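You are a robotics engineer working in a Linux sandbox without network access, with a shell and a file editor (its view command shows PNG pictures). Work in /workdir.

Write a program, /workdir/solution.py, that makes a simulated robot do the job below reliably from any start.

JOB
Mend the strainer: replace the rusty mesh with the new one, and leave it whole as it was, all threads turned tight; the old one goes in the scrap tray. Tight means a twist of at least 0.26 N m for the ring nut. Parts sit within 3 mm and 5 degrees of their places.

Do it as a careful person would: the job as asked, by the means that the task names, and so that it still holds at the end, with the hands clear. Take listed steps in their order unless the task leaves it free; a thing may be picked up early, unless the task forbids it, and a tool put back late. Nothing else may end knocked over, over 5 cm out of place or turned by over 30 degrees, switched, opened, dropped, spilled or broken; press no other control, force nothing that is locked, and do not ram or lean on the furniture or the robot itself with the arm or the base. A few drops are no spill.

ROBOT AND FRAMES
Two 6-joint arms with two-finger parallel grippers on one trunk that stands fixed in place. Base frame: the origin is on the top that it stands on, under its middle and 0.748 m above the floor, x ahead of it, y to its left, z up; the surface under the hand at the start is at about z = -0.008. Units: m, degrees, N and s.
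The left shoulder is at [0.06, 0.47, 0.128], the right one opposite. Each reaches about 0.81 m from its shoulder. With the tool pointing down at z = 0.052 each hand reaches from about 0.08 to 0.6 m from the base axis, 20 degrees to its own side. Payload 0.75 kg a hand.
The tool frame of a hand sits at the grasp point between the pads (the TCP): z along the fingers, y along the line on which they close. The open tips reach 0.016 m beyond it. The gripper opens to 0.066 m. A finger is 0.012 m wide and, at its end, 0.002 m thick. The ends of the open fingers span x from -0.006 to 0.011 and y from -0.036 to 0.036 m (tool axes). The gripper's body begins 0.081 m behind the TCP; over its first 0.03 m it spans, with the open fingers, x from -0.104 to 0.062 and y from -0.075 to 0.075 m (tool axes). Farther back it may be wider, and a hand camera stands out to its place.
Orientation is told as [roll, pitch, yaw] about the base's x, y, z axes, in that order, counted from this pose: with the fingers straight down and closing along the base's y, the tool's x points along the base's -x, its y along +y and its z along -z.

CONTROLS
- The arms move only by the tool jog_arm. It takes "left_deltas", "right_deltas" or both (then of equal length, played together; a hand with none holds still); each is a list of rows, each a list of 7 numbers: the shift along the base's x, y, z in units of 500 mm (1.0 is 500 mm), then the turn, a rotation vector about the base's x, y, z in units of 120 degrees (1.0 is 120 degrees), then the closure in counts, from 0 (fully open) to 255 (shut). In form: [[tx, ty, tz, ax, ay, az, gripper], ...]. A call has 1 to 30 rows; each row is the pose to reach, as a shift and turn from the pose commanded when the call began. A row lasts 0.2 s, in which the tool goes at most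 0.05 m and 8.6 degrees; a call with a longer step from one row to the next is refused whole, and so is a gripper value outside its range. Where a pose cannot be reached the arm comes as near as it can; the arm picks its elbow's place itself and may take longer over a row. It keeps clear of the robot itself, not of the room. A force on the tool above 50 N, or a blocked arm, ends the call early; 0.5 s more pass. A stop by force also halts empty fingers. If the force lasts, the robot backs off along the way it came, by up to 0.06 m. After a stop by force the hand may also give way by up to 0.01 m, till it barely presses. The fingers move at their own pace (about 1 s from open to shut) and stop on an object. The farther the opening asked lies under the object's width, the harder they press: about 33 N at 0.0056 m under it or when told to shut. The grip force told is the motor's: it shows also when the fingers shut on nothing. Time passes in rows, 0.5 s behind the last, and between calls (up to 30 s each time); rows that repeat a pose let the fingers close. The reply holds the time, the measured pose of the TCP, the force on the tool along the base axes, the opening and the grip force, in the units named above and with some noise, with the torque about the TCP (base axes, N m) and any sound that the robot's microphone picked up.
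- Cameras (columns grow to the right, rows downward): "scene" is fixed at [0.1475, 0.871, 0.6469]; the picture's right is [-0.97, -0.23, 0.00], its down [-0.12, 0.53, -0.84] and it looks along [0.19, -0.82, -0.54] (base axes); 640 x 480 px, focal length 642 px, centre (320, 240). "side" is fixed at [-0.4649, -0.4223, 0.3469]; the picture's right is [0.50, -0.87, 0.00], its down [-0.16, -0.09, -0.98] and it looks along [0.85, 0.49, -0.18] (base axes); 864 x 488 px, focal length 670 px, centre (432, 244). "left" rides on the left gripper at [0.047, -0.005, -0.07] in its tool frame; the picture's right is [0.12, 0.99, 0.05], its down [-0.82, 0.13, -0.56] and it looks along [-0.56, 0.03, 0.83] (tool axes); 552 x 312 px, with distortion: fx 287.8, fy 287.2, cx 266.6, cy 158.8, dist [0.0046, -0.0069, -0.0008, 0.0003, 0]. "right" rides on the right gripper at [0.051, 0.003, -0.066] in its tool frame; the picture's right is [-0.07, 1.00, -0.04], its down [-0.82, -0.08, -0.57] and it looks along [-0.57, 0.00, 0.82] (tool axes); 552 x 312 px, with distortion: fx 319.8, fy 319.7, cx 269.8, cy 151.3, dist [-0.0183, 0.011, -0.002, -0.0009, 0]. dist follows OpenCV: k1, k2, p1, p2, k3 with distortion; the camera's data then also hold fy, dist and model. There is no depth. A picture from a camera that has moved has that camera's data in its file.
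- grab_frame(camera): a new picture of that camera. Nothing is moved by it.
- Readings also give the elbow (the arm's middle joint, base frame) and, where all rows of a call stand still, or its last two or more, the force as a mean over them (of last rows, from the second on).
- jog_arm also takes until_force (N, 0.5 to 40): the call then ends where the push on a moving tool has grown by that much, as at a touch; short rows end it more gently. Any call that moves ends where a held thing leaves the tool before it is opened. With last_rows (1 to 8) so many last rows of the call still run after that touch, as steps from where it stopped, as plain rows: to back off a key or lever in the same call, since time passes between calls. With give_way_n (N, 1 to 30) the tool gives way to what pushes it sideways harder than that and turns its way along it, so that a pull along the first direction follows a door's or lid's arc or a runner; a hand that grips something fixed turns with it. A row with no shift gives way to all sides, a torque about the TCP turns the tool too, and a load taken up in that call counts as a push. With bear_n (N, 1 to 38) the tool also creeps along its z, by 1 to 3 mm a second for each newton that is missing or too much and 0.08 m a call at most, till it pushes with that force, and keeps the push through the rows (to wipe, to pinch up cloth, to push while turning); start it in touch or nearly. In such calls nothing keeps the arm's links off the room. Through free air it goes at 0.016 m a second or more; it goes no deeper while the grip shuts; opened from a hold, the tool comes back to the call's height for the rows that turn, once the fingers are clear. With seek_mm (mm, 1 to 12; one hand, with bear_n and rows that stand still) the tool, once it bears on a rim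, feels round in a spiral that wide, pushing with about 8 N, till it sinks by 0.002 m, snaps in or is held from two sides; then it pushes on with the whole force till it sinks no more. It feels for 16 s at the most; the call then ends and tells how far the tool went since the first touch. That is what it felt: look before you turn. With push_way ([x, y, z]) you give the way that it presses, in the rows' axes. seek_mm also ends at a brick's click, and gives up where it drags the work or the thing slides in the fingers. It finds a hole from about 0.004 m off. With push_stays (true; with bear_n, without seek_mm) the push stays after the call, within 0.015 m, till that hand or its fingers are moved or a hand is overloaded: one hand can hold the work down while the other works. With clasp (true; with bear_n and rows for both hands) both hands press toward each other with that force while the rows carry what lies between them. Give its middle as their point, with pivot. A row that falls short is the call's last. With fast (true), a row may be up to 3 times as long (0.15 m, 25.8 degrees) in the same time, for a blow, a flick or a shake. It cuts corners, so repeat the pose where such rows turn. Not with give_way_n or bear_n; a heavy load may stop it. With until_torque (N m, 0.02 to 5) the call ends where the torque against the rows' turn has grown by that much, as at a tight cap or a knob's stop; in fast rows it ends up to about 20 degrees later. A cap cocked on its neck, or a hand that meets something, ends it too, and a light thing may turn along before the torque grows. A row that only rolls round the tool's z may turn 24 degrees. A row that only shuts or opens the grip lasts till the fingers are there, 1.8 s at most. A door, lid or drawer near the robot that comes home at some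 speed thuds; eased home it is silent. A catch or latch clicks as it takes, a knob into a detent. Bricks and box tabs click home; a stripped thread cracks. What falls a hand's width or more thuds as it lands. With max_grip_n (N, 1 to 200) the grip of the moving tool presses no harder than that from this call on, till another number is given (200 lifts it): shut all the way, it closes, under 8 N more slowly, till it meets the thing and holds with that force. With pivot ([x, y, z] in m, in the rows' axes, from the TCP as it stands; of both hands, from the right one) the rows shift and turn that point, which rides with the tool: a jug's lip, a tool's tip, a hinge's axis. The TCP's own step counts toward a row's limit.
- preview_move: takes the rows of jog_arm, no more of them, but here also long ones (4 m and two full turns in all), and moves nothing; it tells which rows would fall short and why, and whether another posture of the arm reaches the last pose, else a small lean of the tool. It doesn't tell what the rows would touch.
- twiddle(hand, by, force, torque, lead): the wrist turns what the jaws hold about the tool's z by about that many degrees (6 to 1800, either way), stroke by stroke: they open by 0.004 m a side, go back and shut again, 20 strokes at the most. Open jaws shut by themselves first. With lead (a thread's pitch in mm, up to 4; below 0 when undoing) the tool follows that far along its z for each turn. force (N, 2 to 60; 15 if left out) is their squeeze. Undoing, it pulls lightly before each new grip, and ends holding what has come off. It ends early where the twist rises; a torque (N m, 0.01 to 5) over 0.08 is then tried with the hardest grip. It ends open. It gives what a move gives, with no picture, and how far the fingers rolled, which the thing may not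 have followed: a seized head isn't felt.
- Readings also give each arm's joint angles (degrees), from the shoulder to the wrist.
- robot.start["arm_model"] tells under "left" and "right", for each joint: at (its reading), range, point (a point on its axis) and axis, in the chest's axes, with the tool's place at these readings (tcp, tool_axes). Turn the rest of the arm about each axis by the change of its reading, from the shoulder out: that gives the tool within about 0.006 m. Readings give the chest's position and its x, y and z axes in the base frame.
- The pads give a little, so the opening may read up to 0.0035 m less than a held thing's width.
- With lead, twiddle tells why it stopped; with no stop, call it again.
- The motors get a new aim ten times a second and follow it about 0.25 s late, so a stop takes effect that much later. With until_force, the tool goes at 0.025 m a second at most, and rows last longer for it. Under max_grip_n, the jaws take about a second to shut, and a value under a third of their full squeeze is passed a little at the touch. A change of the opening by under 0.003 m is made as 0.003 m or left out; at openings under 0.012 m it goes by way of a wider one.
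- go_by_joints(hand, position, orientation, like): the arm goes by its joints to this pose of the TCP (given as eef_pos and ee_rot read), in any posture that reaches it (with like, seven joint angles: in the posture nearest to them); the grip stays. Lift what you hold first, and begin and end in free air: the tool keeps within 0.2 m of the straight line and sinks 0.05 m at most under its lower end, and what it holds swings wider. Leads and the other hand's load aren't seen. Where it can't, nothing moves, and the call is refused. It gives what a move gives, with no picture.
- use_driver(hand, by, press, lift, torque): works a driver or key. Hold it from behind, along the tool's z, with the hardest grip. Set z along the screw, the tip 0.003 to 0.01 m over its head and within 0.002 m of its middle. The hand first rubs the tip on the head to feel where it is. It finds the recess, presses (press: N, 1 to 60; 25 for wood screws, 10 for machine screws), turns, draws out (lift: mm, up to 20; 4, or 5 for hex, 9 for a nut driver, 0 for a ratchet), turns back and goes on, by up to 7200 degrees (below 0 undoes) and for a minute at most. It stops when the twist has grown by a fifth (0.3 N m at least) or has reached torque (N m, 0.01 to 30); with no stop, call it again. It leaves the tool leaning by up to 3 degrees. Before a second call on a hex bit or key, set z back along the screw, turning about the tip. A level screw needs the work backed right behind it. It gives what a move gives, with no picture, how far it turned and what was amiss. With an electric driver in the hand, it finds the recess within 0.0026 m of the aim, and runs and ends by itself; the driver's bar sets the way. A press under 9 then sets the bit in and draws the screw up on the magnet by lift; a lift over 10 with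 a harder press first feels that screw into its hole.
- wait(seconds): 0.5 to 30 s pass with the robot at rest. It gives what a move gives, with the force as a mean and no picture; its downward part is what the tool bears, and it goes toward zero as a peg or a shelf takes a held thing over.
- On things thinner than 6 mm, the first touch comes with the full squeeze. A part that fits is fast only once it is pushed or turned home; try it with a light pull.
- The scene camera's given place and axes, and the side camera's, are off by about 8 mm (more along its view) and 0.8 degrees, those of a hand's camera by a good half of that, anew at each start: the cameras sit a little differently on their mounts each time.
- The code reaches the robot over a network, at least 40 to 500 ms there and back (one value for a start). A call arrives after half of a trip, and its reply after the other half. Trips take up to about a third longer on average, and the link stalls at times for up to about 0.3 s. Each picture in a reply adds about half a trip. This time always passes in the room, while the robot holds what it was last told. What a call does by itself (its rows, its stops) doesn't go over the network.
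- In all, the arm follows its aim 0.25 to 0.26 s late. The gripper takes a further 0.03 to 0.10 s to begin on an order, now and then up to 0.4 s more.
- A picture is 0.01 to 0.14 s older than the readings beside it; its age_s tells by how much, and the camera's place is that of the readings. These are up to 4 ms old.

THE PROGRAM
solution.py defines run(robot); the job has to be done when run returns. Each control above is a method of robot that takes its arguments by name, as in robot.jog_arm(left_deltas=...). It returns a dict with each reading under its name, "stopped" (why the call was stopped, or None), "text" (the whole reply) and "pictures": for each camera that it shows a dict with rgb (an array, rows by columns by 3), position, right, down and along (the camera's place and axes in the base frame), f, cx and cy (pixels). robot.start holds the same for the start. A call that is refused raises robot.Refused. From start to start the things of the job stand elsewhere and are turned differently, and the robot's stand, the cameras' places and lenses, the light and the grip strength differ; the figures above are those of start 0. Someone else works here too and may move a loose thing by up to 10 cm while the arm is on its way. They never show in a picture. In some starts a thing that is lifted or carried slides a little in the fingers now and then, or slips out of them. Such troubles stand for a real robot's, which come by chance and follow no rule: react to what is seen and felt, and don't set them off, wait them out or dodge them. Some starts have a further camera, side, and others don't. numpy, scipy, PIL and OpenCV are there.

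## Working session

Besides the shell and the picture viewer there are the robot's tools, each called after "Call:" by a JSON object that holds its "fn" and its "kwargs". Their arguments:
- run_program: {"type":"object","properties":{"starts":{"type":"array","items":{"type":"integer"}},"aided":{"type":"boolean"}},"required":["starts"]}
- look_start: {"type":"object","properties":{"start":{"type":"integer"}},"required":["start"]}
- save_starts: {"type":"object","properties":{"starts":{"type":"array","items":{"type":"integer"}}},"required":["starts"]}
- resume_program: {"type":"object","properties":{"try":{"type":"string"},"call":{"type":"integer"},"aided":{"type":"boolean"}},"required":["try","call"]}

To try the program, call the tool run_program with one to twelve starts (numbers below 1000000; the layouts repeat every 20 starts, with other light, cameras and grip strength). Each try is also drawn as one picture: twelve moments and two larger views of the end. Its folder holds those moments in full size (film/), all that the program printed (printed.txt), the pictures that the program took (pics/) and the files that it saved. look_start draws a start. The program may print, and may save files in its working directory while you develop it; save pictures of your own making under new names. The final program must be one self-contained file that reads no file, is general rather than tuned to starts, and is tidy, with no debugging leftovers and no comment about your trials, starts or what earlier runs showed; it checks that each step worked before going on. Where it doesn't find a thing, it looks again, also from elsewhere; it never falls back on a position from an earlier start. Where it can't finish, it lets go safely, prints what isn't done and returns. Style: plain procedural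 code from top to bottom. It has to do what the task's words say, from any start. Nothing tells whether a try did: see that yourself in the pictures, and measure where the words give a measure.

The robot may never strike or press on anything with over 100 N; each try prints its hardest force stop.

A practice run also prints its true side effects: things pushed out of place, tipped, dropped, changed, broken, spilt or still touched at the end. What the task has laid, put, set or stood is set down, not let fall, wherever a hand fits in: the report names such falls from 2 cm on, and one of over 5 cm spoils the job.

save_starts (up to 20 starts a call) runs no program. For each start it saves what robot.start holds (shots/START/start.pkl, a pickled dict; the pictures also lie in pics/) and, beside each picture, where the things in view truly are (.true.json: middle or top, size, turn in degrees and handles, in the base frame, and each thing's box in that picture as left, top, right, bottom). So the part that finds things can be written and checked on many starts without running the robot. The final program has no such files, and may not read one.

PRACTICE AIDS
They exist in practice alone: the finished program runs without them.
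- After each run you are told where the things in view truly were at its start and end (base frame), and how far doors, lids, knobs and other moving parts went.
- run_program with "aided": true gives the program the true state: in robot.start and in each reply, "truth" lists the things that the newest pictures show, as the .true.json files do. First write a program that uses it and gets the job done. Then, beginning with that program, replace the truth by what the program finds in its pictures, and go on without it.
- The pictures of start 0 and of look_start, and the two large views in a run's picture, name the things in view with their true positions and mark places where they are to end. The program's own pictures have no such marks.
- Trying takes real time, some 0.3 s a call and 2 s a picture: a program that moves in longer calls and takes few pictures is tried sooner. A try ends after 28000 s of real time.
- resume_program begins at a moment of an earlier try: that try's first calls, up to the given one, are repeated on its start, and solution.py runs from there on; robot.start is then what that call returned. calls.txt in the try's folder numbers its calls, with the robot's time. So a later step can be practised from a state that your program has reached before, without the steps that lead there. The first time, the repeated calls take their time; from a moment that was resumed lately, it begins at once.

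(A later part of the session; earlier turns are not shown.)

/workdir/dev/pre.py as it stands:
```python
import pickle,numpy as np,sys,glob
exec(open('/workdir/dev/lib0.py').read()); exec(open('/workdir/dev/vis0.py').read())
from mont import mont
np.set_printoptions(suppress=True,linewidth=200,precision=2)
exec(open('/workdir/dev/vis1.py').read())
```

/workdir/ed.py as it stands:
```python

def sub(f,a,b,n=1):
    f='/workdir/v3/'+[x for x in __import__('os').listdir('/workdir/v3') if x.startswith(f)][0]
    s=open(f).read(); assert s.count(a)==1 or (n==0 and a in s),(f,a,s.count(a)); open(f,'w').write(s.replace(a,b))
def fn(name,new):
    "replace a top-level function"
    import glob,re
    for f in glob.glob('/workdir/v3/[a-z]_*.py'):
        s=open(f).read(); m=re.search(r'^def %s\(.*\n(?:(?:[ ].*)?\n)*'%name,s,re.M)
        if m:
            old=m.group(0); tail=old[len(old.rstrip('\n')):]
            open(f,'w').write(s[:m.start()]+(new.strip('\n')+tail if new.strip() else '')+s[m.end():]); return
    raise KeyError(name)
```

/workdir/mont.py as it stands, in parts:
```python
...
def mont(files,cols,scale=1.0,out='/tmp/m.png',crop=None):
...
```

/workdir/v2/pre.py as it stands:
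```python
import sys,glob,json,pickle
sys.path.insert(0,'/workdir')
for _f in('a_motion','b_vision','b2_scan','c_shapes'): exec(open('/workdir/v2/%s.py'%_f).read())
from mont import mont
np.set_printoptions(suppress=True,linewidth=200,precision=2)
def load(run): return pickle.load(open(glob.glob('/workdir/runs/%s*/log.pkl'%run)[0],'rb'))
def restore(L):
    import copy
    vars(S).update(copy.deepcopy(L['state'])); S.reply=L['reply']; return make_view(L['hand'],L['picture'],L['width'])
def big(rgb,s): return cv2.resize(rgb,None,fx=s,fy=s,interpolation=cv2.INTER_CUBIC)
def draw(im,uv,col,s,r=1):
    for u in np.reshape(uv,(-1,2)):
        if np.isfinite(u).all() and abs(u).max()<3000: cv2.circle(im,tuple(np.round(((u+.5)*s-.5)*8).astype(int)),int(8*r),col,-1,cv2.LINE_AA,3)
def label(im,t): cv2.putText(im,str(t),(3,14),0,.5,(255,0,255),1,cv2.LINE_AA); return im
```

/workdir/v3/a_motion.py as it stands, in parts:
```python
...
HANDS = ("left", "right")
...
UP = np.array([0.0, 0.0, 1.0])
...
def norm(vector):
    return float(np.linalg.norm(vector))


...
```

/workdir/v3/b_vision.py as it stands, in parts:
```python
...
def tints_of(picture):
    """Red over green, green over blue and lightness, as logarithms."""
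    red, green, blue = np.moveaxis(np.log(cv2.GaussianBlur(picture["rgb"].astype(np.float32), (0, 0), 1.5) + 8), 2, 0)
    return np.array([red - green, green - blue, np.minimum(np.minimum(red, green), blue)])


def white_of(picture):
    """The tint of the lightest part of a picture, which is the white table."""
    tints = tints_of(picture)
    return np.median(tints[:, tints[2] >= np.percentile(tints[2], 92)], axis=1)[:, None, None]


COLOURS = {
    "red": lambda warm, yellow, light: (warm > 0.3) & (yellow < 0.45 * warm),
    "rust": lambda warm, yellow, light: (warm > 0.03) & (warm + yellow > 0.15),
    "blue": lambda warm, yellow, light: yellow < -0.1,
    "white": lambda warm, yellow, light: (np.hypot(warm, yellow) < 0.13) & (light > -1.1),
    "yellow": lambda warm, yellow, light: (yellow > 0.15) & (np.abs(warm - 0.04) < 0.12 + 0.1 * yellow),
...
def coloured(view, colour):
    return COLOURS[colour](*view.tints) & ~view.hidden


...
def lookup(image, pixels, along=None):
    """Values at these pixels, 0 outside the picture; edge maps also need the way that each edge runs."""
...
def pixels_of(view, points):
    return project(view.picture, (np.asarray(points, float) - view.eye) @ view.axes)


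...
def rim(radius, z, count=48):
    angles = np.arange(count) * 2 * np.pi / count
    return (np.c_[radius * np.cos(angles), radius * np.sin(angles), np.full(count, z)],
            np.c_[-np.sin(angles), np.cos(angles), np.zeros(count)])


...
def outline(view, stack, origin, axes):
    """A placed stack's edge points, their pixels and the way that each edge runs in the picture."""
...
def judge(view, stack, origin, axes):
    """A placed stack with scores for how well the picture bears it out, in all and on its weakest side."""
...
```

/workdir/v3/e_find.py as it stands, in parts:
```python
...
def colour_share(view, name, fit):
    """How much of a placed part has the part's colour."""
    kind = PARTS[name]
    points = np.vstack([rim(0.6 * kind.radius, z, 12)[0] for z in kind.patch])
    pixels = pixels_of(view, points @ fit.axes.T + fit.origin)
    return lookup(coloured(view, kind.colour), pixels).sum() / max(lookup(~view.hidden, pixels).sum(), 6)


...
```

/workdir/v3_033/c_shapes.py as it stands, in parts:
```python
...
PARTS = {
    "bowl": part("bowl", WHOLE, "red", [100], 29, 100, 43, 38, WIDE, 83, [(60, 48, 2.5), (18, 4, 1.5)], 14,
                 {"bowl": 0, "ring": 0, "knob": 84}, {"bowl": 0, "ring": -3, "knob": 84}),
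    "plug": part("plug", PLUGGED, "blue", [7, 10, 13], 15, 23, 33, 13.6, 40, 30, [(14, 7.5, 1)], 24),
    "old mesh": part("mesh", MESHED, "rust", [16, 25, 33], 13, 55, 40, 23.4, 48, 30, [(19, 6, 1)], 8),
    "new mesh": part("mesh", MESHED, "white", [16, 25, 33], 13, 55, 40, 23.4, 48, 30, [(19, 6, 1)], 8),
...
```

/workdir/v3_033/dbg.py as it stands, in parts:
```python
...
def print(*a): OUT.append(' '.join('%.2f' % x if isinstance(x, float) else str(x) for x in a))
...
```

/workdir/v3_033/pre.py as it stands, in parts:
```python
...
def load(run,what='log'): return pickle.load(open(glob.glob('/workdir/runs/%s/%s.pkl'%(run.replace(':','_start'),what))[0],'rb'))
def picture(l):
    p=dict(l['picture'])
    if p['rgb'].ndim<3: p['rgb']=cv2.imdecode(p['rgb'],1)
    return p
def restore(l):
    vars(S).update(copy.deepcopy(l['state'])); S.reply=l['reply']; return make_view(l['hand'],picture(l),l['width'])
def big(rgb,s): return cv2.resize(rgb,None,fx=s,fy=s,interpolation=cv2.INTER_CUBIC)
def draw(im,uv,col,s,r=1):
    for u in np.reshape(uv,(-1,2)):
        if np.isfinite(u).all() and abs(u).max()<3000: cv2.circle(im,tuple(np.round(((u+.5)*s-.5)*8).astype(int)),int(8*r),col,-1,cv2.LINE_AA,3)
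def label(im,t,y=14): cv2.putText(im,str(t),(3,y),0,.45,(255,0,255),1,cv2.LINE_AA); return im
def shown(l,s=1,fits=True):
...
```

```bash
cd /workdir && cat runs/034_start5010/out.txt | head -40; cat runs/034_start10013/out.txt | tail -80; ls runs/034_start10013; cat runs/034_start10013/printed.txt
```

```text
#0 survey t 0.00 L 0 M 0
skew left 0.05 [69.4 26.2  0.1] [-0.2  0.  -0.2]
skew right 1.13 [ 69.  -26.   -1.1] [0.4 1.4 0.7]
Trouble: the new mesh is nowhere to be seen.
skew left 0.05 [69.7 27.5  0.3] [0.4 0.2 0.1]
skew right -0.21 [ 70.3 -23.9  -2. ] [-0.2 -0.2  0.7]
Trouble: the new mesh is nowhere to be seen.
skew left 0.18 [70.6 27.5 -0.5] [0.5 0.4 0.9]
skew right 0.14 [ 69.9 -25.8  -3.9] [0.3 0.1 0.8]
Trouble: the new mesh is nowhere to be seen.
skew left 0.13 [70.2 25.3 -1.2] [0.2 0.3 0.6]
skew right -0.01 [ 68.5 -25.7  -2.5] [-0.2  0.1  0.8]
Trouble: the new mesh is nowhere to be seen.
skew left -0.40 [70.6 25.5 -0.5] [ 0.3 -0.5  0.8]
skew right -0.03 [ 69.7 -29.   -4.3] [-0.  -0.   0.7]
Trouble: the new mesh is nowhere to be seen.
Not done: find the parts.
Not done: open the strainer.
Not done: draw the plug.
Not done: take the old mesh out.
Not done: put the old mesh in the tray.
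Not done: fit the new mesh.
Not done: fit the plug.
Not done: press the plug home.
Not done: fit the bowl.
Not done: tighten the ring nut.
#1 clear_hands t 721.40 L 107 M 130
grip [ 0.2 -0.4 -0.2] 2.01
grip [-0.   0.9 -0.6] 2.57
grip [ 0.4  1.3 -0.6] 2.55
tight 0.28 0.05 0.34 1.40 13.10
grip [-0.2 -1.1 -0.3] 2.24
tight 0.33 0.05 0.32 0.60 19.50
grip [-0.1 -0.7 -0.2] 2.29
tight 0.32 0.05 0.31 0.10 21.10
grip [ 0.2 -0.2 -0.6] 2.23
grip [ 0.2  0.1 -0.4] 2.23
tight 0.30 0.05 0.31 0.90 15.50
grip [-0.2 -0.7 -0.3] 1.97
grip [ 0.8 -1.  -0.2] 2.16
grip [-1.2 -0.7 -0.1] 2.22
Trouble: the ring nut does not get tight.
palm [ 0.6 -1.3 76.9]
grip [ 0.2 -0.4  0.2] 2.31
tight 0.29 0.05 0.42 3.20 4.80
tight 0.31 0.05 0.41 2.50 15.30
tight 0.33 0.05 0.40 1.40 16.00
grip [ 0.1 -0.4 -0.2] 2.09
grip [ 0.8 -0.4 -0.5] 2.04
grip [-0.5 -0.6  0.8] 2.09
tight 0.30 0.05 0.38 0.70 14.60
grip [0.3 0.6 0.1] 3.39
tight 0.33 0.05 0.37 1.90 14.60
tight 0.49 0.05 0.36 1.20 19.40
grip [-0.2 -0.   0.1] 3.24
grip [-0.4 -0.5 -0.6] 3.16
grip [-0.7  0.2 -0.2] 3.41
grip [ 0.6  0.3 -0.3] 3.38
tight 0.35 0.05 0.35 0.30 17.00
grip [-0.6 -0.3  0.4] 3.54
grip [-0.   0.3  0.4] 3.51
tight 0.25 0.05 0.34 2.50 14.70
tight 0.31 0.05 0.32 0.70 19.00
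grip [ 0.6 -0.8  0. ] 3.42
grip [0.5 0.2 0.2] 3.27
tight 0.31 0.05 0.31 2.00 13.70
grip [ 0.5 -0.7  0.2] 3.59
grip [ 0.2 -1.3 -0.2] 3.19
grip [-0.7  0.8  0.1] 3.44
grip [ 0.3 -0.9  0.2] 3.73
tight 0.26 0.05 0.31 0.70 19.10
grip [-0.8  0.  -0.7] 3.32
Trouble: the ring nut does not get tight.
palm [-0.3  3.2 77.1]
grip [-0.2 -1.1  0.1] 3.53
tight 0.44 0.05 0.42 2.80 13.40
tight 0.40 0.05 0.41 1.00 19.20
grip [ 0.5 -0.6  0.3] 3.36
tight 0.33 0.05 0.40 1.60 17.00
grip [-0.8 -0.   0. ] 3.32
tight 0.28 0.05 0.38 1.60 13.60
grip [-0.3 -1.   0.1] 3.50
grip [-0.1 -1.2  0.8] 3.49
grip [-0.2  0.5  0.3] 3.77
tight 0.32 0.05 0.37 1.80 15.00
tight 0.33 0.05 0.36 0.90 18.00
grip [-0.  -0.3 -0.2] 4.23
grip [ 0.1 -0.1  0.6] 4.33
grip [0.5 0.4 0. ] 4.77
tight 0.36 0.05 0.35 2.00 15.30
tight 0.45 0.05 0.34 0.80 17.40
grip [ 0.3 -0.3 -0.2] 5.05
tight 0.28 0.05 0.32 1.90 17.70
tight 0.28 0.05 0.31 1.00 16.50
grip [-0.1 -0.  -0.3] 4.63
grip [ 0.5 -1.  -0.2] 4.78
tight 0.29 0.05 0.31 0.70 18.30
grip [ 0.3 -0.2 -0.3] 4.44
grip [-0.1  0.2  0.1] 4.38
grip [ 0.1  0.3 -0.5] 4.56
tight 0.40 0.05 0.31 0.50 18.60
grip [1.1 0.6 0.3] 4.44
tight 0.33 0.05 0.31 0.00 13.40
grip [ 0.8 -0.2  0.6] 4.17
tight 0.36 0.05 0.31 2.60 16.10
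tight 0.42 0.05 0.31 1.80 17.20
#10 clear_hands t 2804.40 L 300 M 2370
calls.txt
film
film.png
log.pkl
moves.pkl
out.txt
pics
printed.txt
solution.py
steps.pkl
Trouble: the ring nut does not get tight.
Trouble: the ring nut does not get tight.
Trouble: the ring nut does not get tight.
Trouble: the ring nut does not get tight. steps 11 t 2811.9 L 300 M 2372
```

```bash
cd /workdir && cat > /tmp/w.py <<'E'
exec(open('/workdir/v3/pre.py').read())
np.set_printoptions(precision=2)
rows=[];ims=[]
for d in sorted(glob.glob('shots/*/start.pkl'),key=lambda x:int(x.split('/')[1])):
    s=pickle.load(open(d,'rb'))
    for h in HANDS:
        p=s['pictures'][h]; t=tints_of(p); w=white_of(p).ravel()
        sat=(cv2.GaussianBlur(p['rgb'],(0,0),1.5).max(2)>=250)
        u=~sat; tt=t[:,u]; w2=np.median(tt[:,tt[2]>=np.percentile(tt[2],85)],axis=1)
        if sat.mean()>0.05: print(d.split('/')[1],h,'sat %.2f'%sat.mean(),w,w2); ims.append(label(big(p['rgb'],.6),d.split('/')[1]+h))
mont(ims[:30],5)
E
python3 /tmp/w.py
```

```text
1 left sat 0.24 [-0.    0.    5.57] [0.04 0.04 5.43]
7 right sat 0.16 [-0.    0.01  5.56] [0.   0.05 5.43]
8 left sat 0.12 [0.   0.01 5.56] [0.05 0.05 5.39]
8 right sat 0.08 [-0.01  0.09  5.48] [-0.01  0.1   5.39]
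9 left sat 0.11 [0.   0.   5.57] [0.06 0.01 5.44]
10 left sat 0.10 [-0.    0.03  5.54] [0.   0.07 5.41]
19 left sat 0.15 [-0.    0.    5.57] [-0.07  0.03  5.39]
20 left sat 0.25 [-0.    0.    5.57] [-0.07  0.03  5.41]
22 left sat 0.15 [-0.   -0.01  5.55] [ 0.04 -0.03  5.43]
22 right sat 0.16 [-0.    0.    5.57] [-0.03  0.07  5.35]
27 right sat 0.24 [-0.   -0.    5.57] [-0.02  0.    5.41]
29 right sat 0.14 [-0.02  0.02  5.55] [-0.05  0.07  5.37]
31 left sat 0.06 [ 0.01 -0.02  5.54] [ 0.01 -0.02  5.41]
38 right sat 0.19 [ 0.   -0.    5.57] [ 0.02 -0.02  5.42]
39 left sat 0.09 [-0.    0.06  5.51] [-0.01  0.08  5.45]
100 right sat 0.12 [0.07 0.03 5.47] [0.09 0.04 5.38]
101 left sat 0.05 [0.06 0.04 5.46] [0.07 0.06 5.33]
105 right sat 0.06 [ 0.03 -0.05  5.51] [ 0.04 -0.04  5.46]
112 left sat 0.20 [-0.    0.    5.57] [0.01 0.05 5.47]
113 left sat 0.22 [ 0.   -0.    5.57] [ 0.05 -0.05  5.44]
113 right sat 0.10 [0.   0.   5.57] [0.01 0.01 5.44]
115 left sat 0.29 [ 0.   -0.    5.57] [ 0.02 -0.01  5.22]
5010 right sat 0.22 [-0.    0.01  5.56] [-0.05  0.09  5.41]
```

View /tmp/m.png

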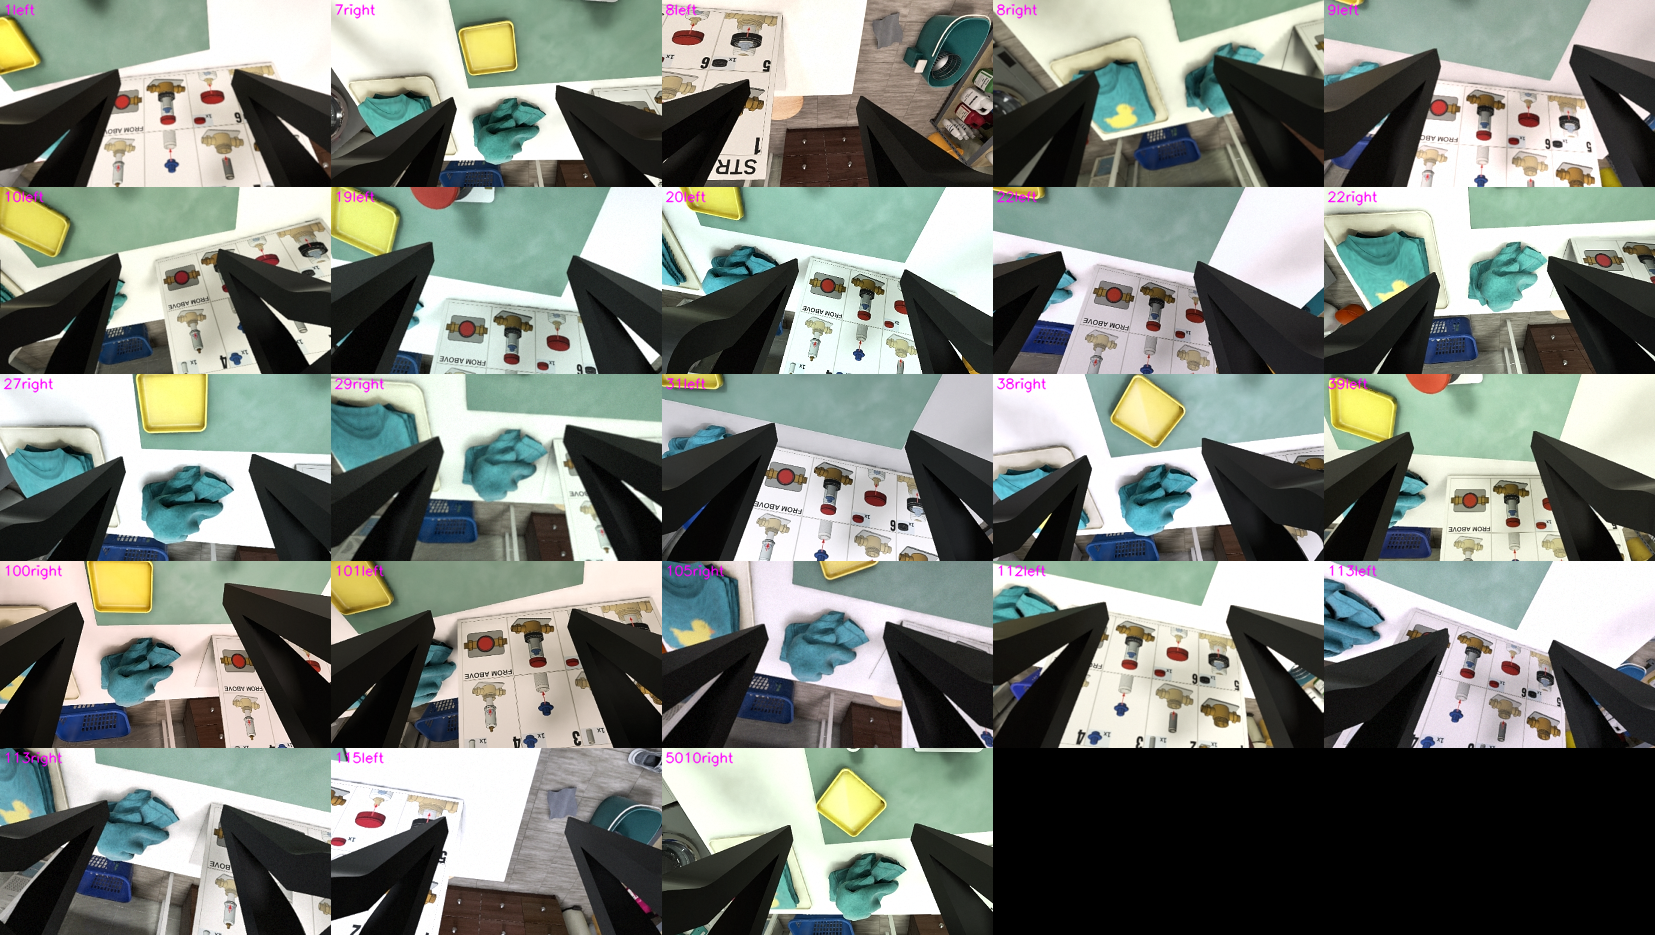

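```bash
cd /workdir && ls runs/034_start5010/pics | head; python3 - <<'E'
from ed import *
fn('white_of','''
def white_of(picture):
    """The tint of the lightest part of a picture that is not overexposed, which is the white table."""
    tints = tints_of(picture)[:, cv2.dilate(picture["rgb"].max(2), np.ones((5, 5))) < 250]
    return np.median(tints[:, tints[2] >= np.percentile(tints[2], 92)], axis=1)[:, None, None]
''')
E
cat > /tmp/c.py <<'E'
exec(open('/workdir/v3/pre.py').read())
np.set_printoptions(precision=2)
out=[]
for d in sorted(sum([glob.glob('/workdir/runs/%s_*'%r) for r in ('029','032','033','034')],[])):
    L=pickle.load(open(d+'/log.pkl','rb'))
    W={}
    for h in HANDS:
        W[h]=white_of(dict(rgb=cv2.imread(d+'/pics/000_%s.png'%h)[:,:,::-1].copy()))
    R={}
    for j,l in enumerate(L[:160]):
        fs=[f for f in l['fits'] if f['by'] in('gauge','close_fits') and f['score']>.25 and 'head' not in f['stack']]
        if not fs and not 'free_spot' in l['tag']: continue
        l['state'].setdefault('skew',dict(left=0,right=0))
        l['state']['white']=W; v=restore(l)
        if 'free_spot' in l['tag']:
            m=coloured(v,'board'); 
            if m.sum()>1000: R.setdefault('board',[]).append(np.r_[np.median(v.tints[:,m],1),1])
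            continue
        f=max(fs,key=lambda f:f['score']); v.eye,v.axes=f['eye'],f['cam']
        sh=list(f['stack'])
        if 'hand_over' in l['tag']: continue
        name='bowl' if 'knob' in sh else 'plug' if 'plug' in sh else 'old mesh' if 'scrap' in l['tag'] else 'new mesh'
        k=PARTS[name]; o=f['origin']-(84*UP if sh==['knob'] else 0)
        pts=np.vstack([rim(0.6*k.radius,z,12)[0] for z in k.patch])@f['axes'].T+o
        px=pixels_of(v,pts); ok=lookup(~v.hidden,px)
        if ok.sum()<20: continue
        t=np.array([lookup(v.tints[i],px)[ok] for i in range(3)])
        R.setdefault(name,[]).append(np.r_[np.median(t,1),colour_share(v,name,types.SimpleNamespace(origin=o,axes=f['axes']))])
    print(d.split('/')[-1],*['| %s %s %.2f'%(n[:3],np.median(R[n],0)[:3],np.min(np.array(R[n])[:,3])) for n in ('new mesh','old mesh','plug','bowl','board') if n in R])
E
python3 /tmp/c.py
```

```text
000_left.json
000_left.png
000_right.json
000_right.png
000_scene.json
000_scene.png
000_side.json
000_side.png
004_left.json
004_left.png
029_start10 | new [-0.04  0.02 -0.49] 0.72 | plu [-0.42 -0.38 -0.83] 1.00 | boa [-0.2   0.11 -0.4 ] 1.00
029_start11 | new [-0.07  0.07 -0.7 ] 0.36 | plu [-0.27 -0.36 -0.72] 1.00 | boa [-0.23  0.13 -0.55] 1.00
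029_start13 | new [-0.08 -0.05 -0.97] 0.00 | boa [-0.2   0.12 -0.41] 1.00
029_start14 | new [ 0.    0.   -0.37] 0.69 | plu [-0.58 -0.74 -2.79] 1.00 | boa [-0.19  0.09 -0.47] 1.00
029_start15 | new [-0.03  0.04 -0.62] 0.67 | plu [-0.26 -0.31 -0.68] 1.00 | boa [-0.21  0.08 -0.59] 1.00
029_start2 | new [-0.08  0.02 -0.58] 0.39 | plu [-0.42 -0.8  -2.59] 1.00 | boa [-0.19  0.09 -0.46] 1.00
029_start32 | new [-0.06  0.01 -0.63] 0.00 | plu [-0.32 -0.39 -0.92] 1.00 | boa [-0.24  0.11 -0.6 ] 1.00
029_start9 | new [-0.02  0.03 -0.34] 0.00 | plu [-0.27 -0.39 -0.9 ] 1.00 | boa [-0.2   0.08 -0.55] 1.00
032_start13 | new [-0.07 -0.04 -0.97] 0.00 | boa [-0.2   0.11 -0.48] 1.00
032_start16 | new [-0.01  0.01 -0.31] 0.75 | old [ 0.31  0.96 -1.67] 1.00 | plu [-0.24 -0.32 -0.7 ] 1.00 | boa [-0.18  0.07 -0.5 ] 1.00
032_start17 | new [-0.09 -0.09 -0.96] 0.00 | boa [-0.21  0.11 -0.5 ] 1.00
032_start18 | new [-0.03  0.02 -0.47] 0.00 | old [ 0.24  1.03 -1.68] 1.00 | plu [-0.22 -0.26 -0.41] 1.00 | boa [-0.23  0.1  -0.52] 1.00
032_start19 | new [-0.02  0.03 -0.79] 0.48 | boa [-0.2   0.07 -0.52] 1.00
032_start2 | new [-0.07  0.02 -0.53] 0.61 | boa [-0.18  0.06 -0.54] 1.00
032_start32 | new [-0.03 -0.02 -0.22] 0.00 | boa [-0.24  0.11 -0.65] 1.00
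032_start9 | new [-0.01 -0.01 -0.12] 0.00 | boa [-0.2   0.08 -0.55] 1.00
033_start0 | new [-0.02  0.02 -0.42] 0.67 | old [ 0.26  0.81 -1.63] 1.00 | plu [-0.22 -0.33 -0.65] 1.00 | boa [-0.2   0.08 -0.61] 1.00
033_start1 | new [-0.05  0.02 -0.39] 0.83 | old [ 0.24  0.94 -1.65] 1.00 | plu [-0.35 -0.38 -0.78] 1.00 | boa [-0.2   0.08 -0.43] 1.00
033_start13 | new [-0.01  0.02 -0.32] 0.00 | old [ 0.27  0.87 -1.66] 1.00 | plu [-0.19 -0.31 -0.65] 1.00 | boa [-0.2   0.12 -0.46] 1.00
033_start17 | new [-0.04  0.02 -0.42] 0.00 | old [ 0.26  0.8  -1.66] 1.00 | plu [-0.32 -0.35 -0.73] 1.00 | boa [-0.21  0.11 -0.51] 1.00
033_start19 | new [-0.02  0.03 -0.54] 0.52 | old [ 0.28  0.82 -1.74] 1.00 | plu [-0.18 -0.25 -0.46] 1.00 | boa [-0.17  0.08 -0.58] 1.00
033_start2 | new [-0.09  0.02 -0.63] 0.36 | old [ 0.32  0.95 -1.78] 1.00 | plu [-0.49 -0.75 -2.2 ] 1.00 | boa [-0.18  0.09 -0.43] 1.00
033_start3 | new [-0.01  0.02 -0.25] 0.83 | old [ 0.3   0.79 -1.5 ] 1.00 | plu [-0.3  -0.44 -0.76] 1.00 | boa [-0.19  0.11 -0.43] 1.00
033_start32 | new [-0.07  0.01 -0.62] 0.00 | old [ 0.26  1.21 -2.09] 1.00 | plu [-0.26 -0.37 -0.77] 1.00 | boa [-0.24  0.11 -0.63] 1.00
033_start4 | new [-0.01  0.02 -0.57] 0.75 | old [ 0.29  1.11 -2.12] 1.00 | plu [-0.33 -0.44 -0.92] 1.00 | boa [-0.23  0.08 -0.61] 1.00
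033_start9 | new [-0.02  0.02 -0.28] 0.00 | old [ 0.28  0.92 -1.91] 0.97 | plu [-0.22 -0.32 -0.64] 1.00 | boa [-0.2   0.08 -0.54] 1.00
034_start10013 | new [-0.01  0.   -0.26] 0.00 | old [ 0.31  1.02 -1.88] 1.00 | plu [-0.27 -0.26 -0.75] 1.00 | boa [-0.18  0.06 -0.59] 1.00
034_start1005 | new [-0.01  0.03 -0.31] 0.00 | old [ 0.33  0.93 -1.65] 1.00 | plu [-0.25 -0.34 -0.8 ] 1.00 | boa [-0.23  0.1  -0.53] 1.00
034_start2006 | new [-0.03  0.05 -0.56] 0.56 | old [ 0.3   1.09 -2.03] 1.00 | plu [-0.21 -0.32 -0.57] 1.00 | boa [-0.21  0.1  -0.46] 1.00
034_start3007 | new [-0.06  0.06 -0.72] 0.00 | old [ 0.04  0.27 -0.34] 1.00 | plu [-0.34 -0.43 -1.14] 1.00 | boa [-0.19  0.11 -0.69] 1.00
034_start4008 | new [-0.    0.04 -0.47] 0.00 | old [ 0.3   1.02 -1.89] 1.00 | plu [-0.22 -0.33 -0.75] 1.00 | boa [-0.22  0.09 -0.49] 1.00
034_start5010 | new [-0.03  0.02 -0.47] 0.00
034_start6011 | new [-0.08  0.07 -0.62] 0.31 | old [ 0.31  1.39 -2.15] 1.00 | plu [-0.25 -0.33 -0.67] 1.00 | boa [-0.26  0.13 -0.63] 1.00
034_start7014 | new [-0.02  0.   -0.14] 0.64 | old [ 0.23  0.78 -1.58] 1.00 | plu [-0.51 -0.71 -2.4 ] 1.00 | boa [-0.23  0.09 -0.47] 1.00
034_start8015 | new [-0.02  0.05 -0.54] 0.00 | old [ 0.3   0.56 -1.69] 1.00 | plu [-0.22 -0.28 -0.65] 1.00 | boa [-0.22  0.12 -0.52] 1.00
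034_start9002 | new [-0.04  0.06 -0.78] 0.28 | old [ 0.32  1.16 -2.02] 1.00 | plu [-0.63 -0.66 -1.85] 1.00 | boa [-0.23  0.11 -0.54] 1.00
```

```bash
cd /workdir && cat > /tmp/c2.py <<'E'
exec(open('/workdir/v3/pre.py').read())
np.set_printoptions(precision=2)
out=[]
for d in sorted(sum([glob.glob('/workdir/runs/%s_*'%r) for r in ('029','032','033','034')],[])):
    L=pickle.load(open(d+'/log.pkl','rb'))
    W={}
    for h in HANDS:
        W[h]=white_of(dict(rgb=cv2.imread(d+'/pics/000_%s.png'%h)[:,:,::-1].copy()))
    for j,l in enumerate(L[:160]):
        if 'hand_over' in l['tag'] or 'scrap' in l['tag']: continue
        fs=[f for f in l['fits'] if (f['by']=='gauge' or f['by']=='close_fits' and 'find_part' in l['tag']) and f['score']>.2 and list(f['stack'])==['mesh']]
        if not fs: continue
        l['state'].setdefault('skew',dict(left=0,right=0))
        l['state']['white']=W; v=restore(l)
        T={t['name']:t for t in l['truth'] or []}
        box=T.get('new mesh',{}).get('box')
        done=[]
        for f in sorted(fs,key=lambda f:-f['score']):
            v.eye,v.axes=f['eye'],f['cam']; k=PARTS['new mesh']; mid=f['origin']+27*f['axes'][:,2]
            if any(norm(mid-m)<30 for m in done): continue
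            done.append(mid)
            c=pixels_of(v,mid); 
            true=bool(box and box[0]<c[0]<box[2] and box[1]<c[1]<box[3])
            pts=np.vstack([rim(0.6*k.radius,z,12)[0] for z in k.patch])@f['axes'].T+f['origin']
            px=pixels_of(v,pts); ok=lookup(~v.hidden,px)
            if ok.sum()<10: continue
            t=np.array([lookup(v.tints[i],px)[ok] for i in range(3)])
            J=judge(v,f['stack'],f['origin'],f['axes'])
            P=outline(v,f['stack'],f['origin'],f['axes'])[1]; r=int(np.ptp(P,axis=0).max()*.65)
            im=v.picture['rgb'].copy(); 
            crop=cv2.resize(cv2.getRectSubPix(im,(2*r,2*r),tuple(map(float,c))),(110,110))
            draw(crop,(P[::3]-c+r)*55/r,(255,0,255),1,.5)
            out.append(dict(run=d.split('/')[-1],j=j,true=true,t=t,score=f['score'],weak=J.weakest,seen=J.seen,by=f['by'],up=f['axes'][2,2]>.5,crop=crop,first=len(done)==1))
pickle.dump(out,open('/tmp/c2.pkl','wb'))
E
python3 /tmp/c2.py; cat > /tmp/c3.py <<'E'
exec(open('/workdir/v3/pre.py').read())
np.set_printoptions(precision=2)
O=pickle.load(open('/tmp/c2.pkl','rb'))
f=COLOURS['white']
T=sorted([o for o in O if o['true'] and o['first'] and (o['run']!='034_start5010' or o['j']<20)],key=lambda o:f(*o['t']).mean())
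F=sorted([o for o in O if not o['true'] and o['seen']>.7 and (o['up'] or o['weak']>.09)],key=lambda o:-f(*o['t']).mean())
print(len(T),len(F))
ims=[label(label(o['crop'].copy(),'%.2f'%f(*o['t']).mean()),'%.2f'%o['score'],105) for o in T[:42]+F[:70]]
mont(ims,14)
for o in T[:14]: print(o['run'],o['j'],o['by'],np.percentile(o['t'],[25,50,75],axis=1).T.ravel())
E
python3 /tmp/c3.py
```

```text
0 244
```

View /tmp/m.png

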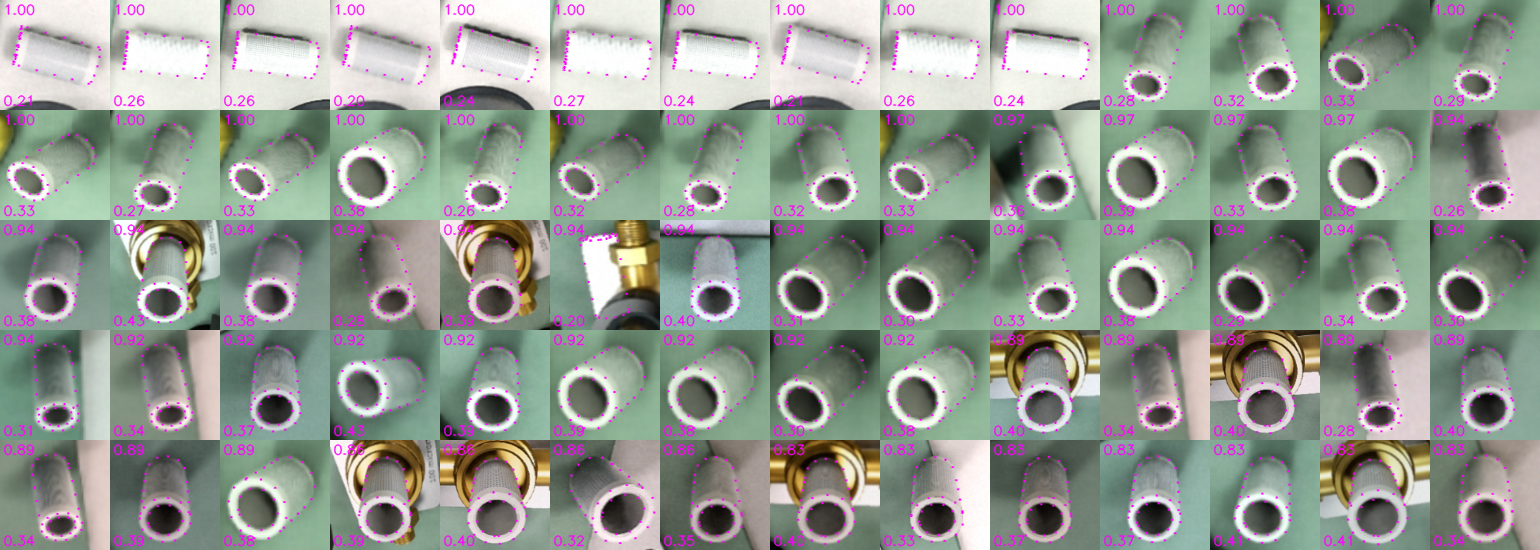

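```bash
cd /workdir && python3 - <<'E'
s=open('/tmp/c2.py').read()
s=s.replace("box=T.get('new mesh',{}).get('box')","box=T.get('new mesh',{}).get('centre')").replace("true=bool(box and box[0]<c[0]<box[2] and box[1]<c[1]<box[3])","true=bool(box and norm((np.array(box)*1000-mid)[:2])<35 and (T['new mesh']['tilt']<45)==(f['axes'][2,2]>.5))")
open('/tmp/c2.py','w').write(s)
E
python3 /tmp/c2.py; python3 /tmp/c3.py
```

```text
146 71
034_start6011 7 close_fits [-0.1  -0.08 -0.04  0.02  0.1   0.14 -1.71 -1.48 -1.07]
029_start32 31 close_fits [-0.15 -0.1  -0.05  0.03  0.05  0.06 -0.91 -0.82 -0.64]
033_start32 33 close_fits [-0.16 -0.1  -0.04  0.03  0.04  0.06 -0.93 -0.86 -0.69]
034_start6011 8 close_fits [-0.1  -0.08 -0.03  0.04  0.1   0.14 -1.69 -1.35 -0.75]
032_start32 33 close_fits [-0.15 -0.1  -0.02  0.03  0.05  0.06 -0.92 -0.8  -0.63]
033_start32 81 close_fits [-0.15 -0.11 -0.05  0.01  0.04  0.07 -0.98 -0.84 -0.6 ]
033_start9 81 close_fits [-0.15 -0.09 -0.02  0.01  0.05  0.07 -0.75 -0.67 -0.55]
029_start32 75 close_fits [-0.15 -0.1  -0.03  0.04  0.07  0.08 -0.92 -0.75 -0.62]
029_start32 33 close_fits [-0.15 -0.08 -0.03  0.02  0.05  0.06 -0.82 -0.72 -0.47]
034_start6011 10 close_fits [-0.13 -0.07 -0.03  0.03  0.06  0.09 -0.75 -0.59 -0.3 ]
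032_start19 6 close_fits [-0.05 -0.01  0.    0.    0.03  0.06 -1.67 -1.12 -0.77]
029_start11 6 close_fits [-0.12 -0.06 -0.01  0.04  0.06  0.08 -0.88 -0.67 -0.41]
033_start19 6 close_fits [-0.04 -0.01  0.01  0.01  0.03  0.06 -1.65 -1.05 -0.71]
033_start32 35 close_fits [-0.13 -0.08 -0.03  0.03  0.04  0.05 -0.86 -0.7  -0.47]
```

View /tmp/m.png

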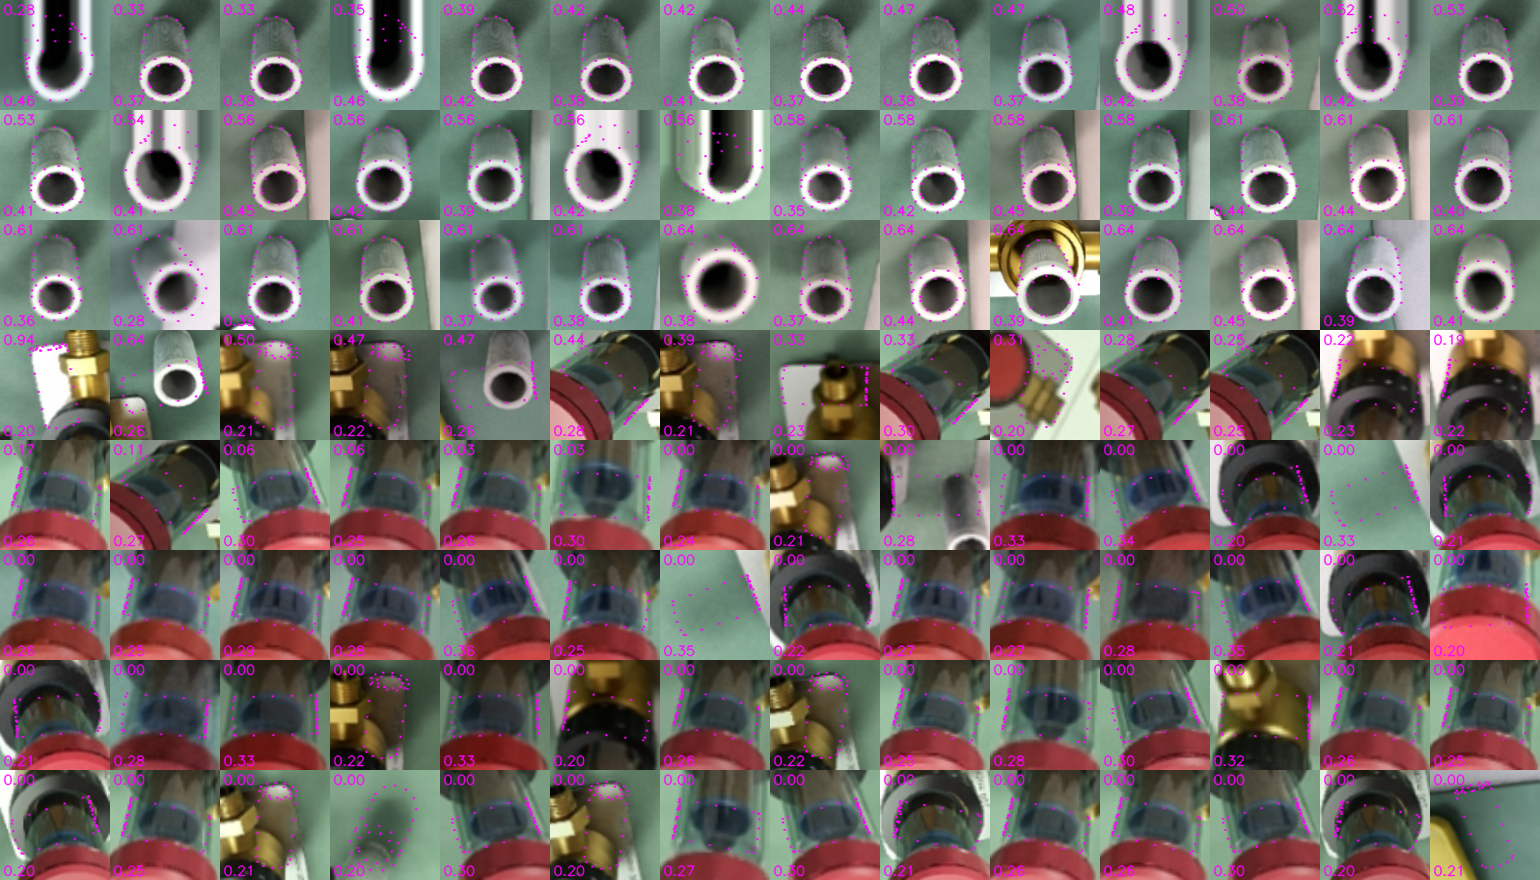

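```bash
cd /workdir && python3 - <<'E'
s=open('/tmp/c2.py').read()
s=s.replace("pts=np.vstack([rim(0.6*k.radius,z,12)[0] for z in k.patch])","pts=np.vstack([rim(r,z,12)[0] for r,z in ((8,16),(8,25),(8,33),(10.6,54),(10.6,53))])").replace("t=np.array([lookup(v.tints[i],px)[ok] for i in range(3)])","t=np.array([lookup(v.tints[i],px) for i in range(3)])").replace("true=true,","true=true,ok=ok,")
open('/tmp/c2.py','w').write(s)
E
python3 /tmp/c2.py; cat > /tmp/c4.py <<'E'
exec(open('/workdir/v3/pre.py').read())
np.set_printoptions(precision=2)
O=pickle.load(open('/tmp/c2.pkl','rb'))
T=[o for o in O if o['true'] and o['first'] and o['seen']>.7 and (o['run']!='034_start5010' or o['j']<20)]
F=[o for o in O if not o['true'] and o['seen']>.7 and (o['up'] or o['weak']>.09)]
for rad in (.1,.13,.16):
  for lt in (-.7,-1.1):
    for name,sel in (('side',[0,1,2]),('top',[3]),('mix',[1,3]),('mix2',[0,2,3,4]),('mix3',[0,1,2,3])):
        idx=np.concatenate([np.arange(12)+12*i for i in sel])
        sh=lambda o:(((np.hypot(*o['t'][:2])<rad)&(o['t'][2]>lt)&o['ok'])[idx].sum()/max(6,o['ok'][idx].sum()))
        print(rad,lt,name,'up',np.sort([sh(o) for o in T if o['up']])[:4],'lying',np.sort([sh(o) for o in T if not o['up']])[:3],'false',np.sort([sh(o) for o in F])[-8:])
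print(np.sort([o['score'] for o in T])[:12],np.sort([o['weak'] for o in T])[:12])
print([(o['run'],o['j'],round(o['score'],2),round(o['weak'],2),o['up']) for o in F if o['up']])
E
python3 /tmp/c4.py
```

```text
0.1 -0.7 side up [0.17 0.19 0.22 0.25] lying [1. 1. 1.] false [0.   0.   0.   0.31 0.33 0.39 0.42 0.94]
0.1 -0.7 top up [1. 1. 1. 1.] lying [0. 0. 1.] false [0.42 0.42 0.5  0.5  0.5  0.5  0.92 1.  ]
0.1 -0.7 mix up [0.58 0.62 0.62 0.62] lying [1. 1. 1.] false [0.25 0.25 0.25 0.25 0.29 0.33 0.5  0.96]
0.1 -0.7 mix2 up [0.58 0.58 0.6  0.62] lying [1. 1. 1.] false [0.19 0.21 0.23 0.25 0.25 0.44 0.5  0.94]
0.1 -0.7 mix3 up [0.38 0.4  0.42 0.44] lying [1. 1. 1.] false [0.12 0.12 0.25 0.25 0.27 0.31 0.4  0.94]
0.1 -1.1 side up [0.19 0.22 0.22 0.28] lying [1. 1. 1.] false [0.31 0.33 0.33 0.33 0.42 0.47 0.61 0.94]
0.1 -1.1 top up [1. 1. 1. 1.] lying [0. 0. 1.] false [0.5  0.5  0.5  0.5  0.5  0.58 1.   1.  ]
0.1 -1.1 mix up [0.62 0.62 0.62 0.62] lying [1. 1. 1.] false [0.25 0.29 0.29 0.33 0.38 0.5  0.62 1.  ]
0.1 -1.1 mix2 up [0.58 0.58 0.6  0.62] lying [1. 1. 1.] false [0.38 0.42 0.44 0.46 0.5  0.5  0.52 0.96]
0.1 -1.1 mix3 up [0.4  0.42 0.42 0.46] lying [1. 1. 1.] false [0.31 0.31 0.35 0.35 0.38 0.44 0.56 0.96]
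0.13 -0.7 side up [0.25 0.28 0.28 0.36] lying [1. 1. 1.] false [0.   0.   0.06 0.33 0.33 0.42 0.42 0.94]
0.13 -0.7 top up [1. 1. 1. 1.] lying [0. 0. 1.] false [0.42 0.5  0.5  0.58 0.58 0.58 0.92 1.  ]
0.13 -0.7 mix up [0.62 0.62 0.62 0.67] lying [1. 1. 1.] false [0.25 0.29 0.29 0.29 0.33 0.33 0.5  0.96]
0.13 -0.7 mix2 up [0.62 0.65 0.65 0.67] lying [1. 1. 1.] false [0.23 0.25 0.25 0.27 0.27 0.46 0.5  0.94]
0.13 -0.7 mix3 up [0.44 0.46 0.46 0.52] lying [1. 1. 1.] false [0.15 0.15 0.25 0.25 0.31 0.31 0.42 0.94]
0.13 -1.1 side up [0.33 0.33 0.39 0.42] lying [1. 1. 1.] false [0.33 0.39 0.44 0.47 0.5  0.53 0.64 0.94]
0.13 -1.1 top up [1. 1. 1. 1.] lying [0. 0. 1.] false [0.5  0.58 0.58 0.58 0.58 0.58 1.   1.  ]
0.13 -1.1 mix up [0.62 0.67 0.71 0.71] lying [1. 1. 1.] false [0.29 0.29 0.33 0.42 0.42 0.5  0.62 1.  ]
0.13 -1.1 mix2 up [0.67 0.69 0.69 0.69] lying [1. 1. 1.] false [0.46 0.46 0.48 0.48 0.5  0.5  0.56 0.96]
0.13 -1.1 mix3 up [0.5  0.5  0.54 0.56] lying [1. 1. 1.] false [0.33 0.35 0.38 0.42 0.48 0.48 0.58 0.96]
0.16 -0.7 side up [0.25 0.28 0.28 0.36] lying [1. 1. 1.] false [0.   0.   0.06 0.33 0.42 0.44 0.44 0.94]
0.16 -0.7 top up [1. 1. 1. 1.] lying [0. 0. 1.] false [0.58 0.58 0.58 0.58 0.58 0.92 0.92 1.  ]
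0.16 -0.7 mix up [0.62 0.62 0.62 0.67] lying [1. 1. 1.] false [0.29 0.29 0.29 0.33 0.38 0.46 0.5  0.96]
0.16 -0.7 mix2 up [0.62 0.65 0.65 0.67] lying [1. 1. 1.] false [0.27 0.29 0.31 0.31 0.38 0.48 0.5  0.94]
0.16 -0.7 mix3 up [0.44 0.46 0.46 0.52] lying [1. 1. 1.] false [0.15 0.23 0.25 0.25 0.33 0.38 0.44 0.94]
0.16 -1.1 side up [0.5  0.53 0.56 0.56] lying [1. 1. 1.] false [0.44 0.44 0.5  0.64 0.67 0.69 0.89 0.94]
0.16 -1.1 top up [1. 1. 1. 1.] lying [0. 0. 1.] false [0.67 0.67 0.75 0.83 0.83 0.92 1.   1.  ]
0.16 -1.1 mix up [0.75 0.75 0.75 0.75] lying [1. 1. 1.] false [0.42 0.42 0.42 0.46 0.5  0.62 0.71 1.  ]
0.16 -1.1 mix2 up [0.75 0.77 0.77 0.77] lying [1. 1. 1.] false [0.48 0.48 0.5  0.5  0.54 0.56 0.62 0.96]
0.16 -1.1 mix3 up [0.62 0.65 0.67 0.67] lying [1. 1. 1.] false [0.4  0.42 0.48 0.5  0.54 0.6  0.77 0.96]
[0.2  0.2  0.21 0.21 0.23 0.24 0.25 0.26 0.26 0.27 0.27 0.28] [-0.01 -0.    0.01  0.02  0.03  0.04  0.04  0.1   0.11  0.11  0.12  0.13]
[('034_start5010', 52, np.float64(0.2), np.float64(0.13), np.True_)]
```

```bash
cd /workdir && cat >> /tmp/c4.py <<'E'
print([(o['run'][:3]+o['run'][9:],o['j'],round(float(o['score']),2),round(float(o['weak']),2)) for o in T if not o['up']])
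print([(o['run'][:3]+o['run'][9:],o['j'],round(float(o['score']),2),round(float(o['weak']),2)) for o in T if o['up'] and o['score']<.3])
idx=np.r_[12:24,36:48]; rad=.13; lt=-1.0
print([(o['run'][:3]+o['run'][9:],o['j'],round(float(o['score']),2),round(float(o['weak']),2),round(float(sh(o)),2)) for o in F if sh(o)>.3])
E
python3 /tmp/c4.py | tail -3
```

```text
[('02932', 7, 0.23, 0.04), ('02932', 11, 0.21, 0.18), ('0299', 11, 0.29, 0.01), ('0299', 12, 0.26, 0.25), ('03232', 7, 0.2, 0.02), ('03232', 11, 0.2, 0.16), ('0329', 11, 0.27, 0.18), ('0329', 12, 0.26, -0.01), ('03332', 11, 0.21, 0.12), ('03332', 12, 0.25, 0.03), ('0339', 12, 0.27, -0.0), ('0339', 13, 0.24, 0.21)]
[('0333', 5, 0.28, 0.13), ('03410013', 8, 0.28, 0.18)]
[('0299', 31, 0.26, 0.11, 0.46), ('0339', 10, 0.2, 0.14, 1.0), ('0345010', 33, 0.2, 0.15, 0.5), ('0345010', 81, 0.2, 0.17, 0.33), ('0348015', 7, 0.21, 0.12, 0.42)]
```

```bash
cd /workdir && python3 - <<'E'
exec(open('/workdir/v3/pre.py').read())
ims=[]
for r,js in (('033:32',(7,8,9,10,11,12)),('033:9',(7,8,9,10,11,12,13)),('029:9',(11,12,31))):
    L=load(r)
    for j in js:
        L[j]['state'].setdefault('skew',dict(left=0,right=0))
        ims.append(label(shown(L[j],.8,False),'%s %d %s'%(r,j,L[j]['tag'][-30:])))
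mont(ims,4)
E
```

```text
(no output)
```

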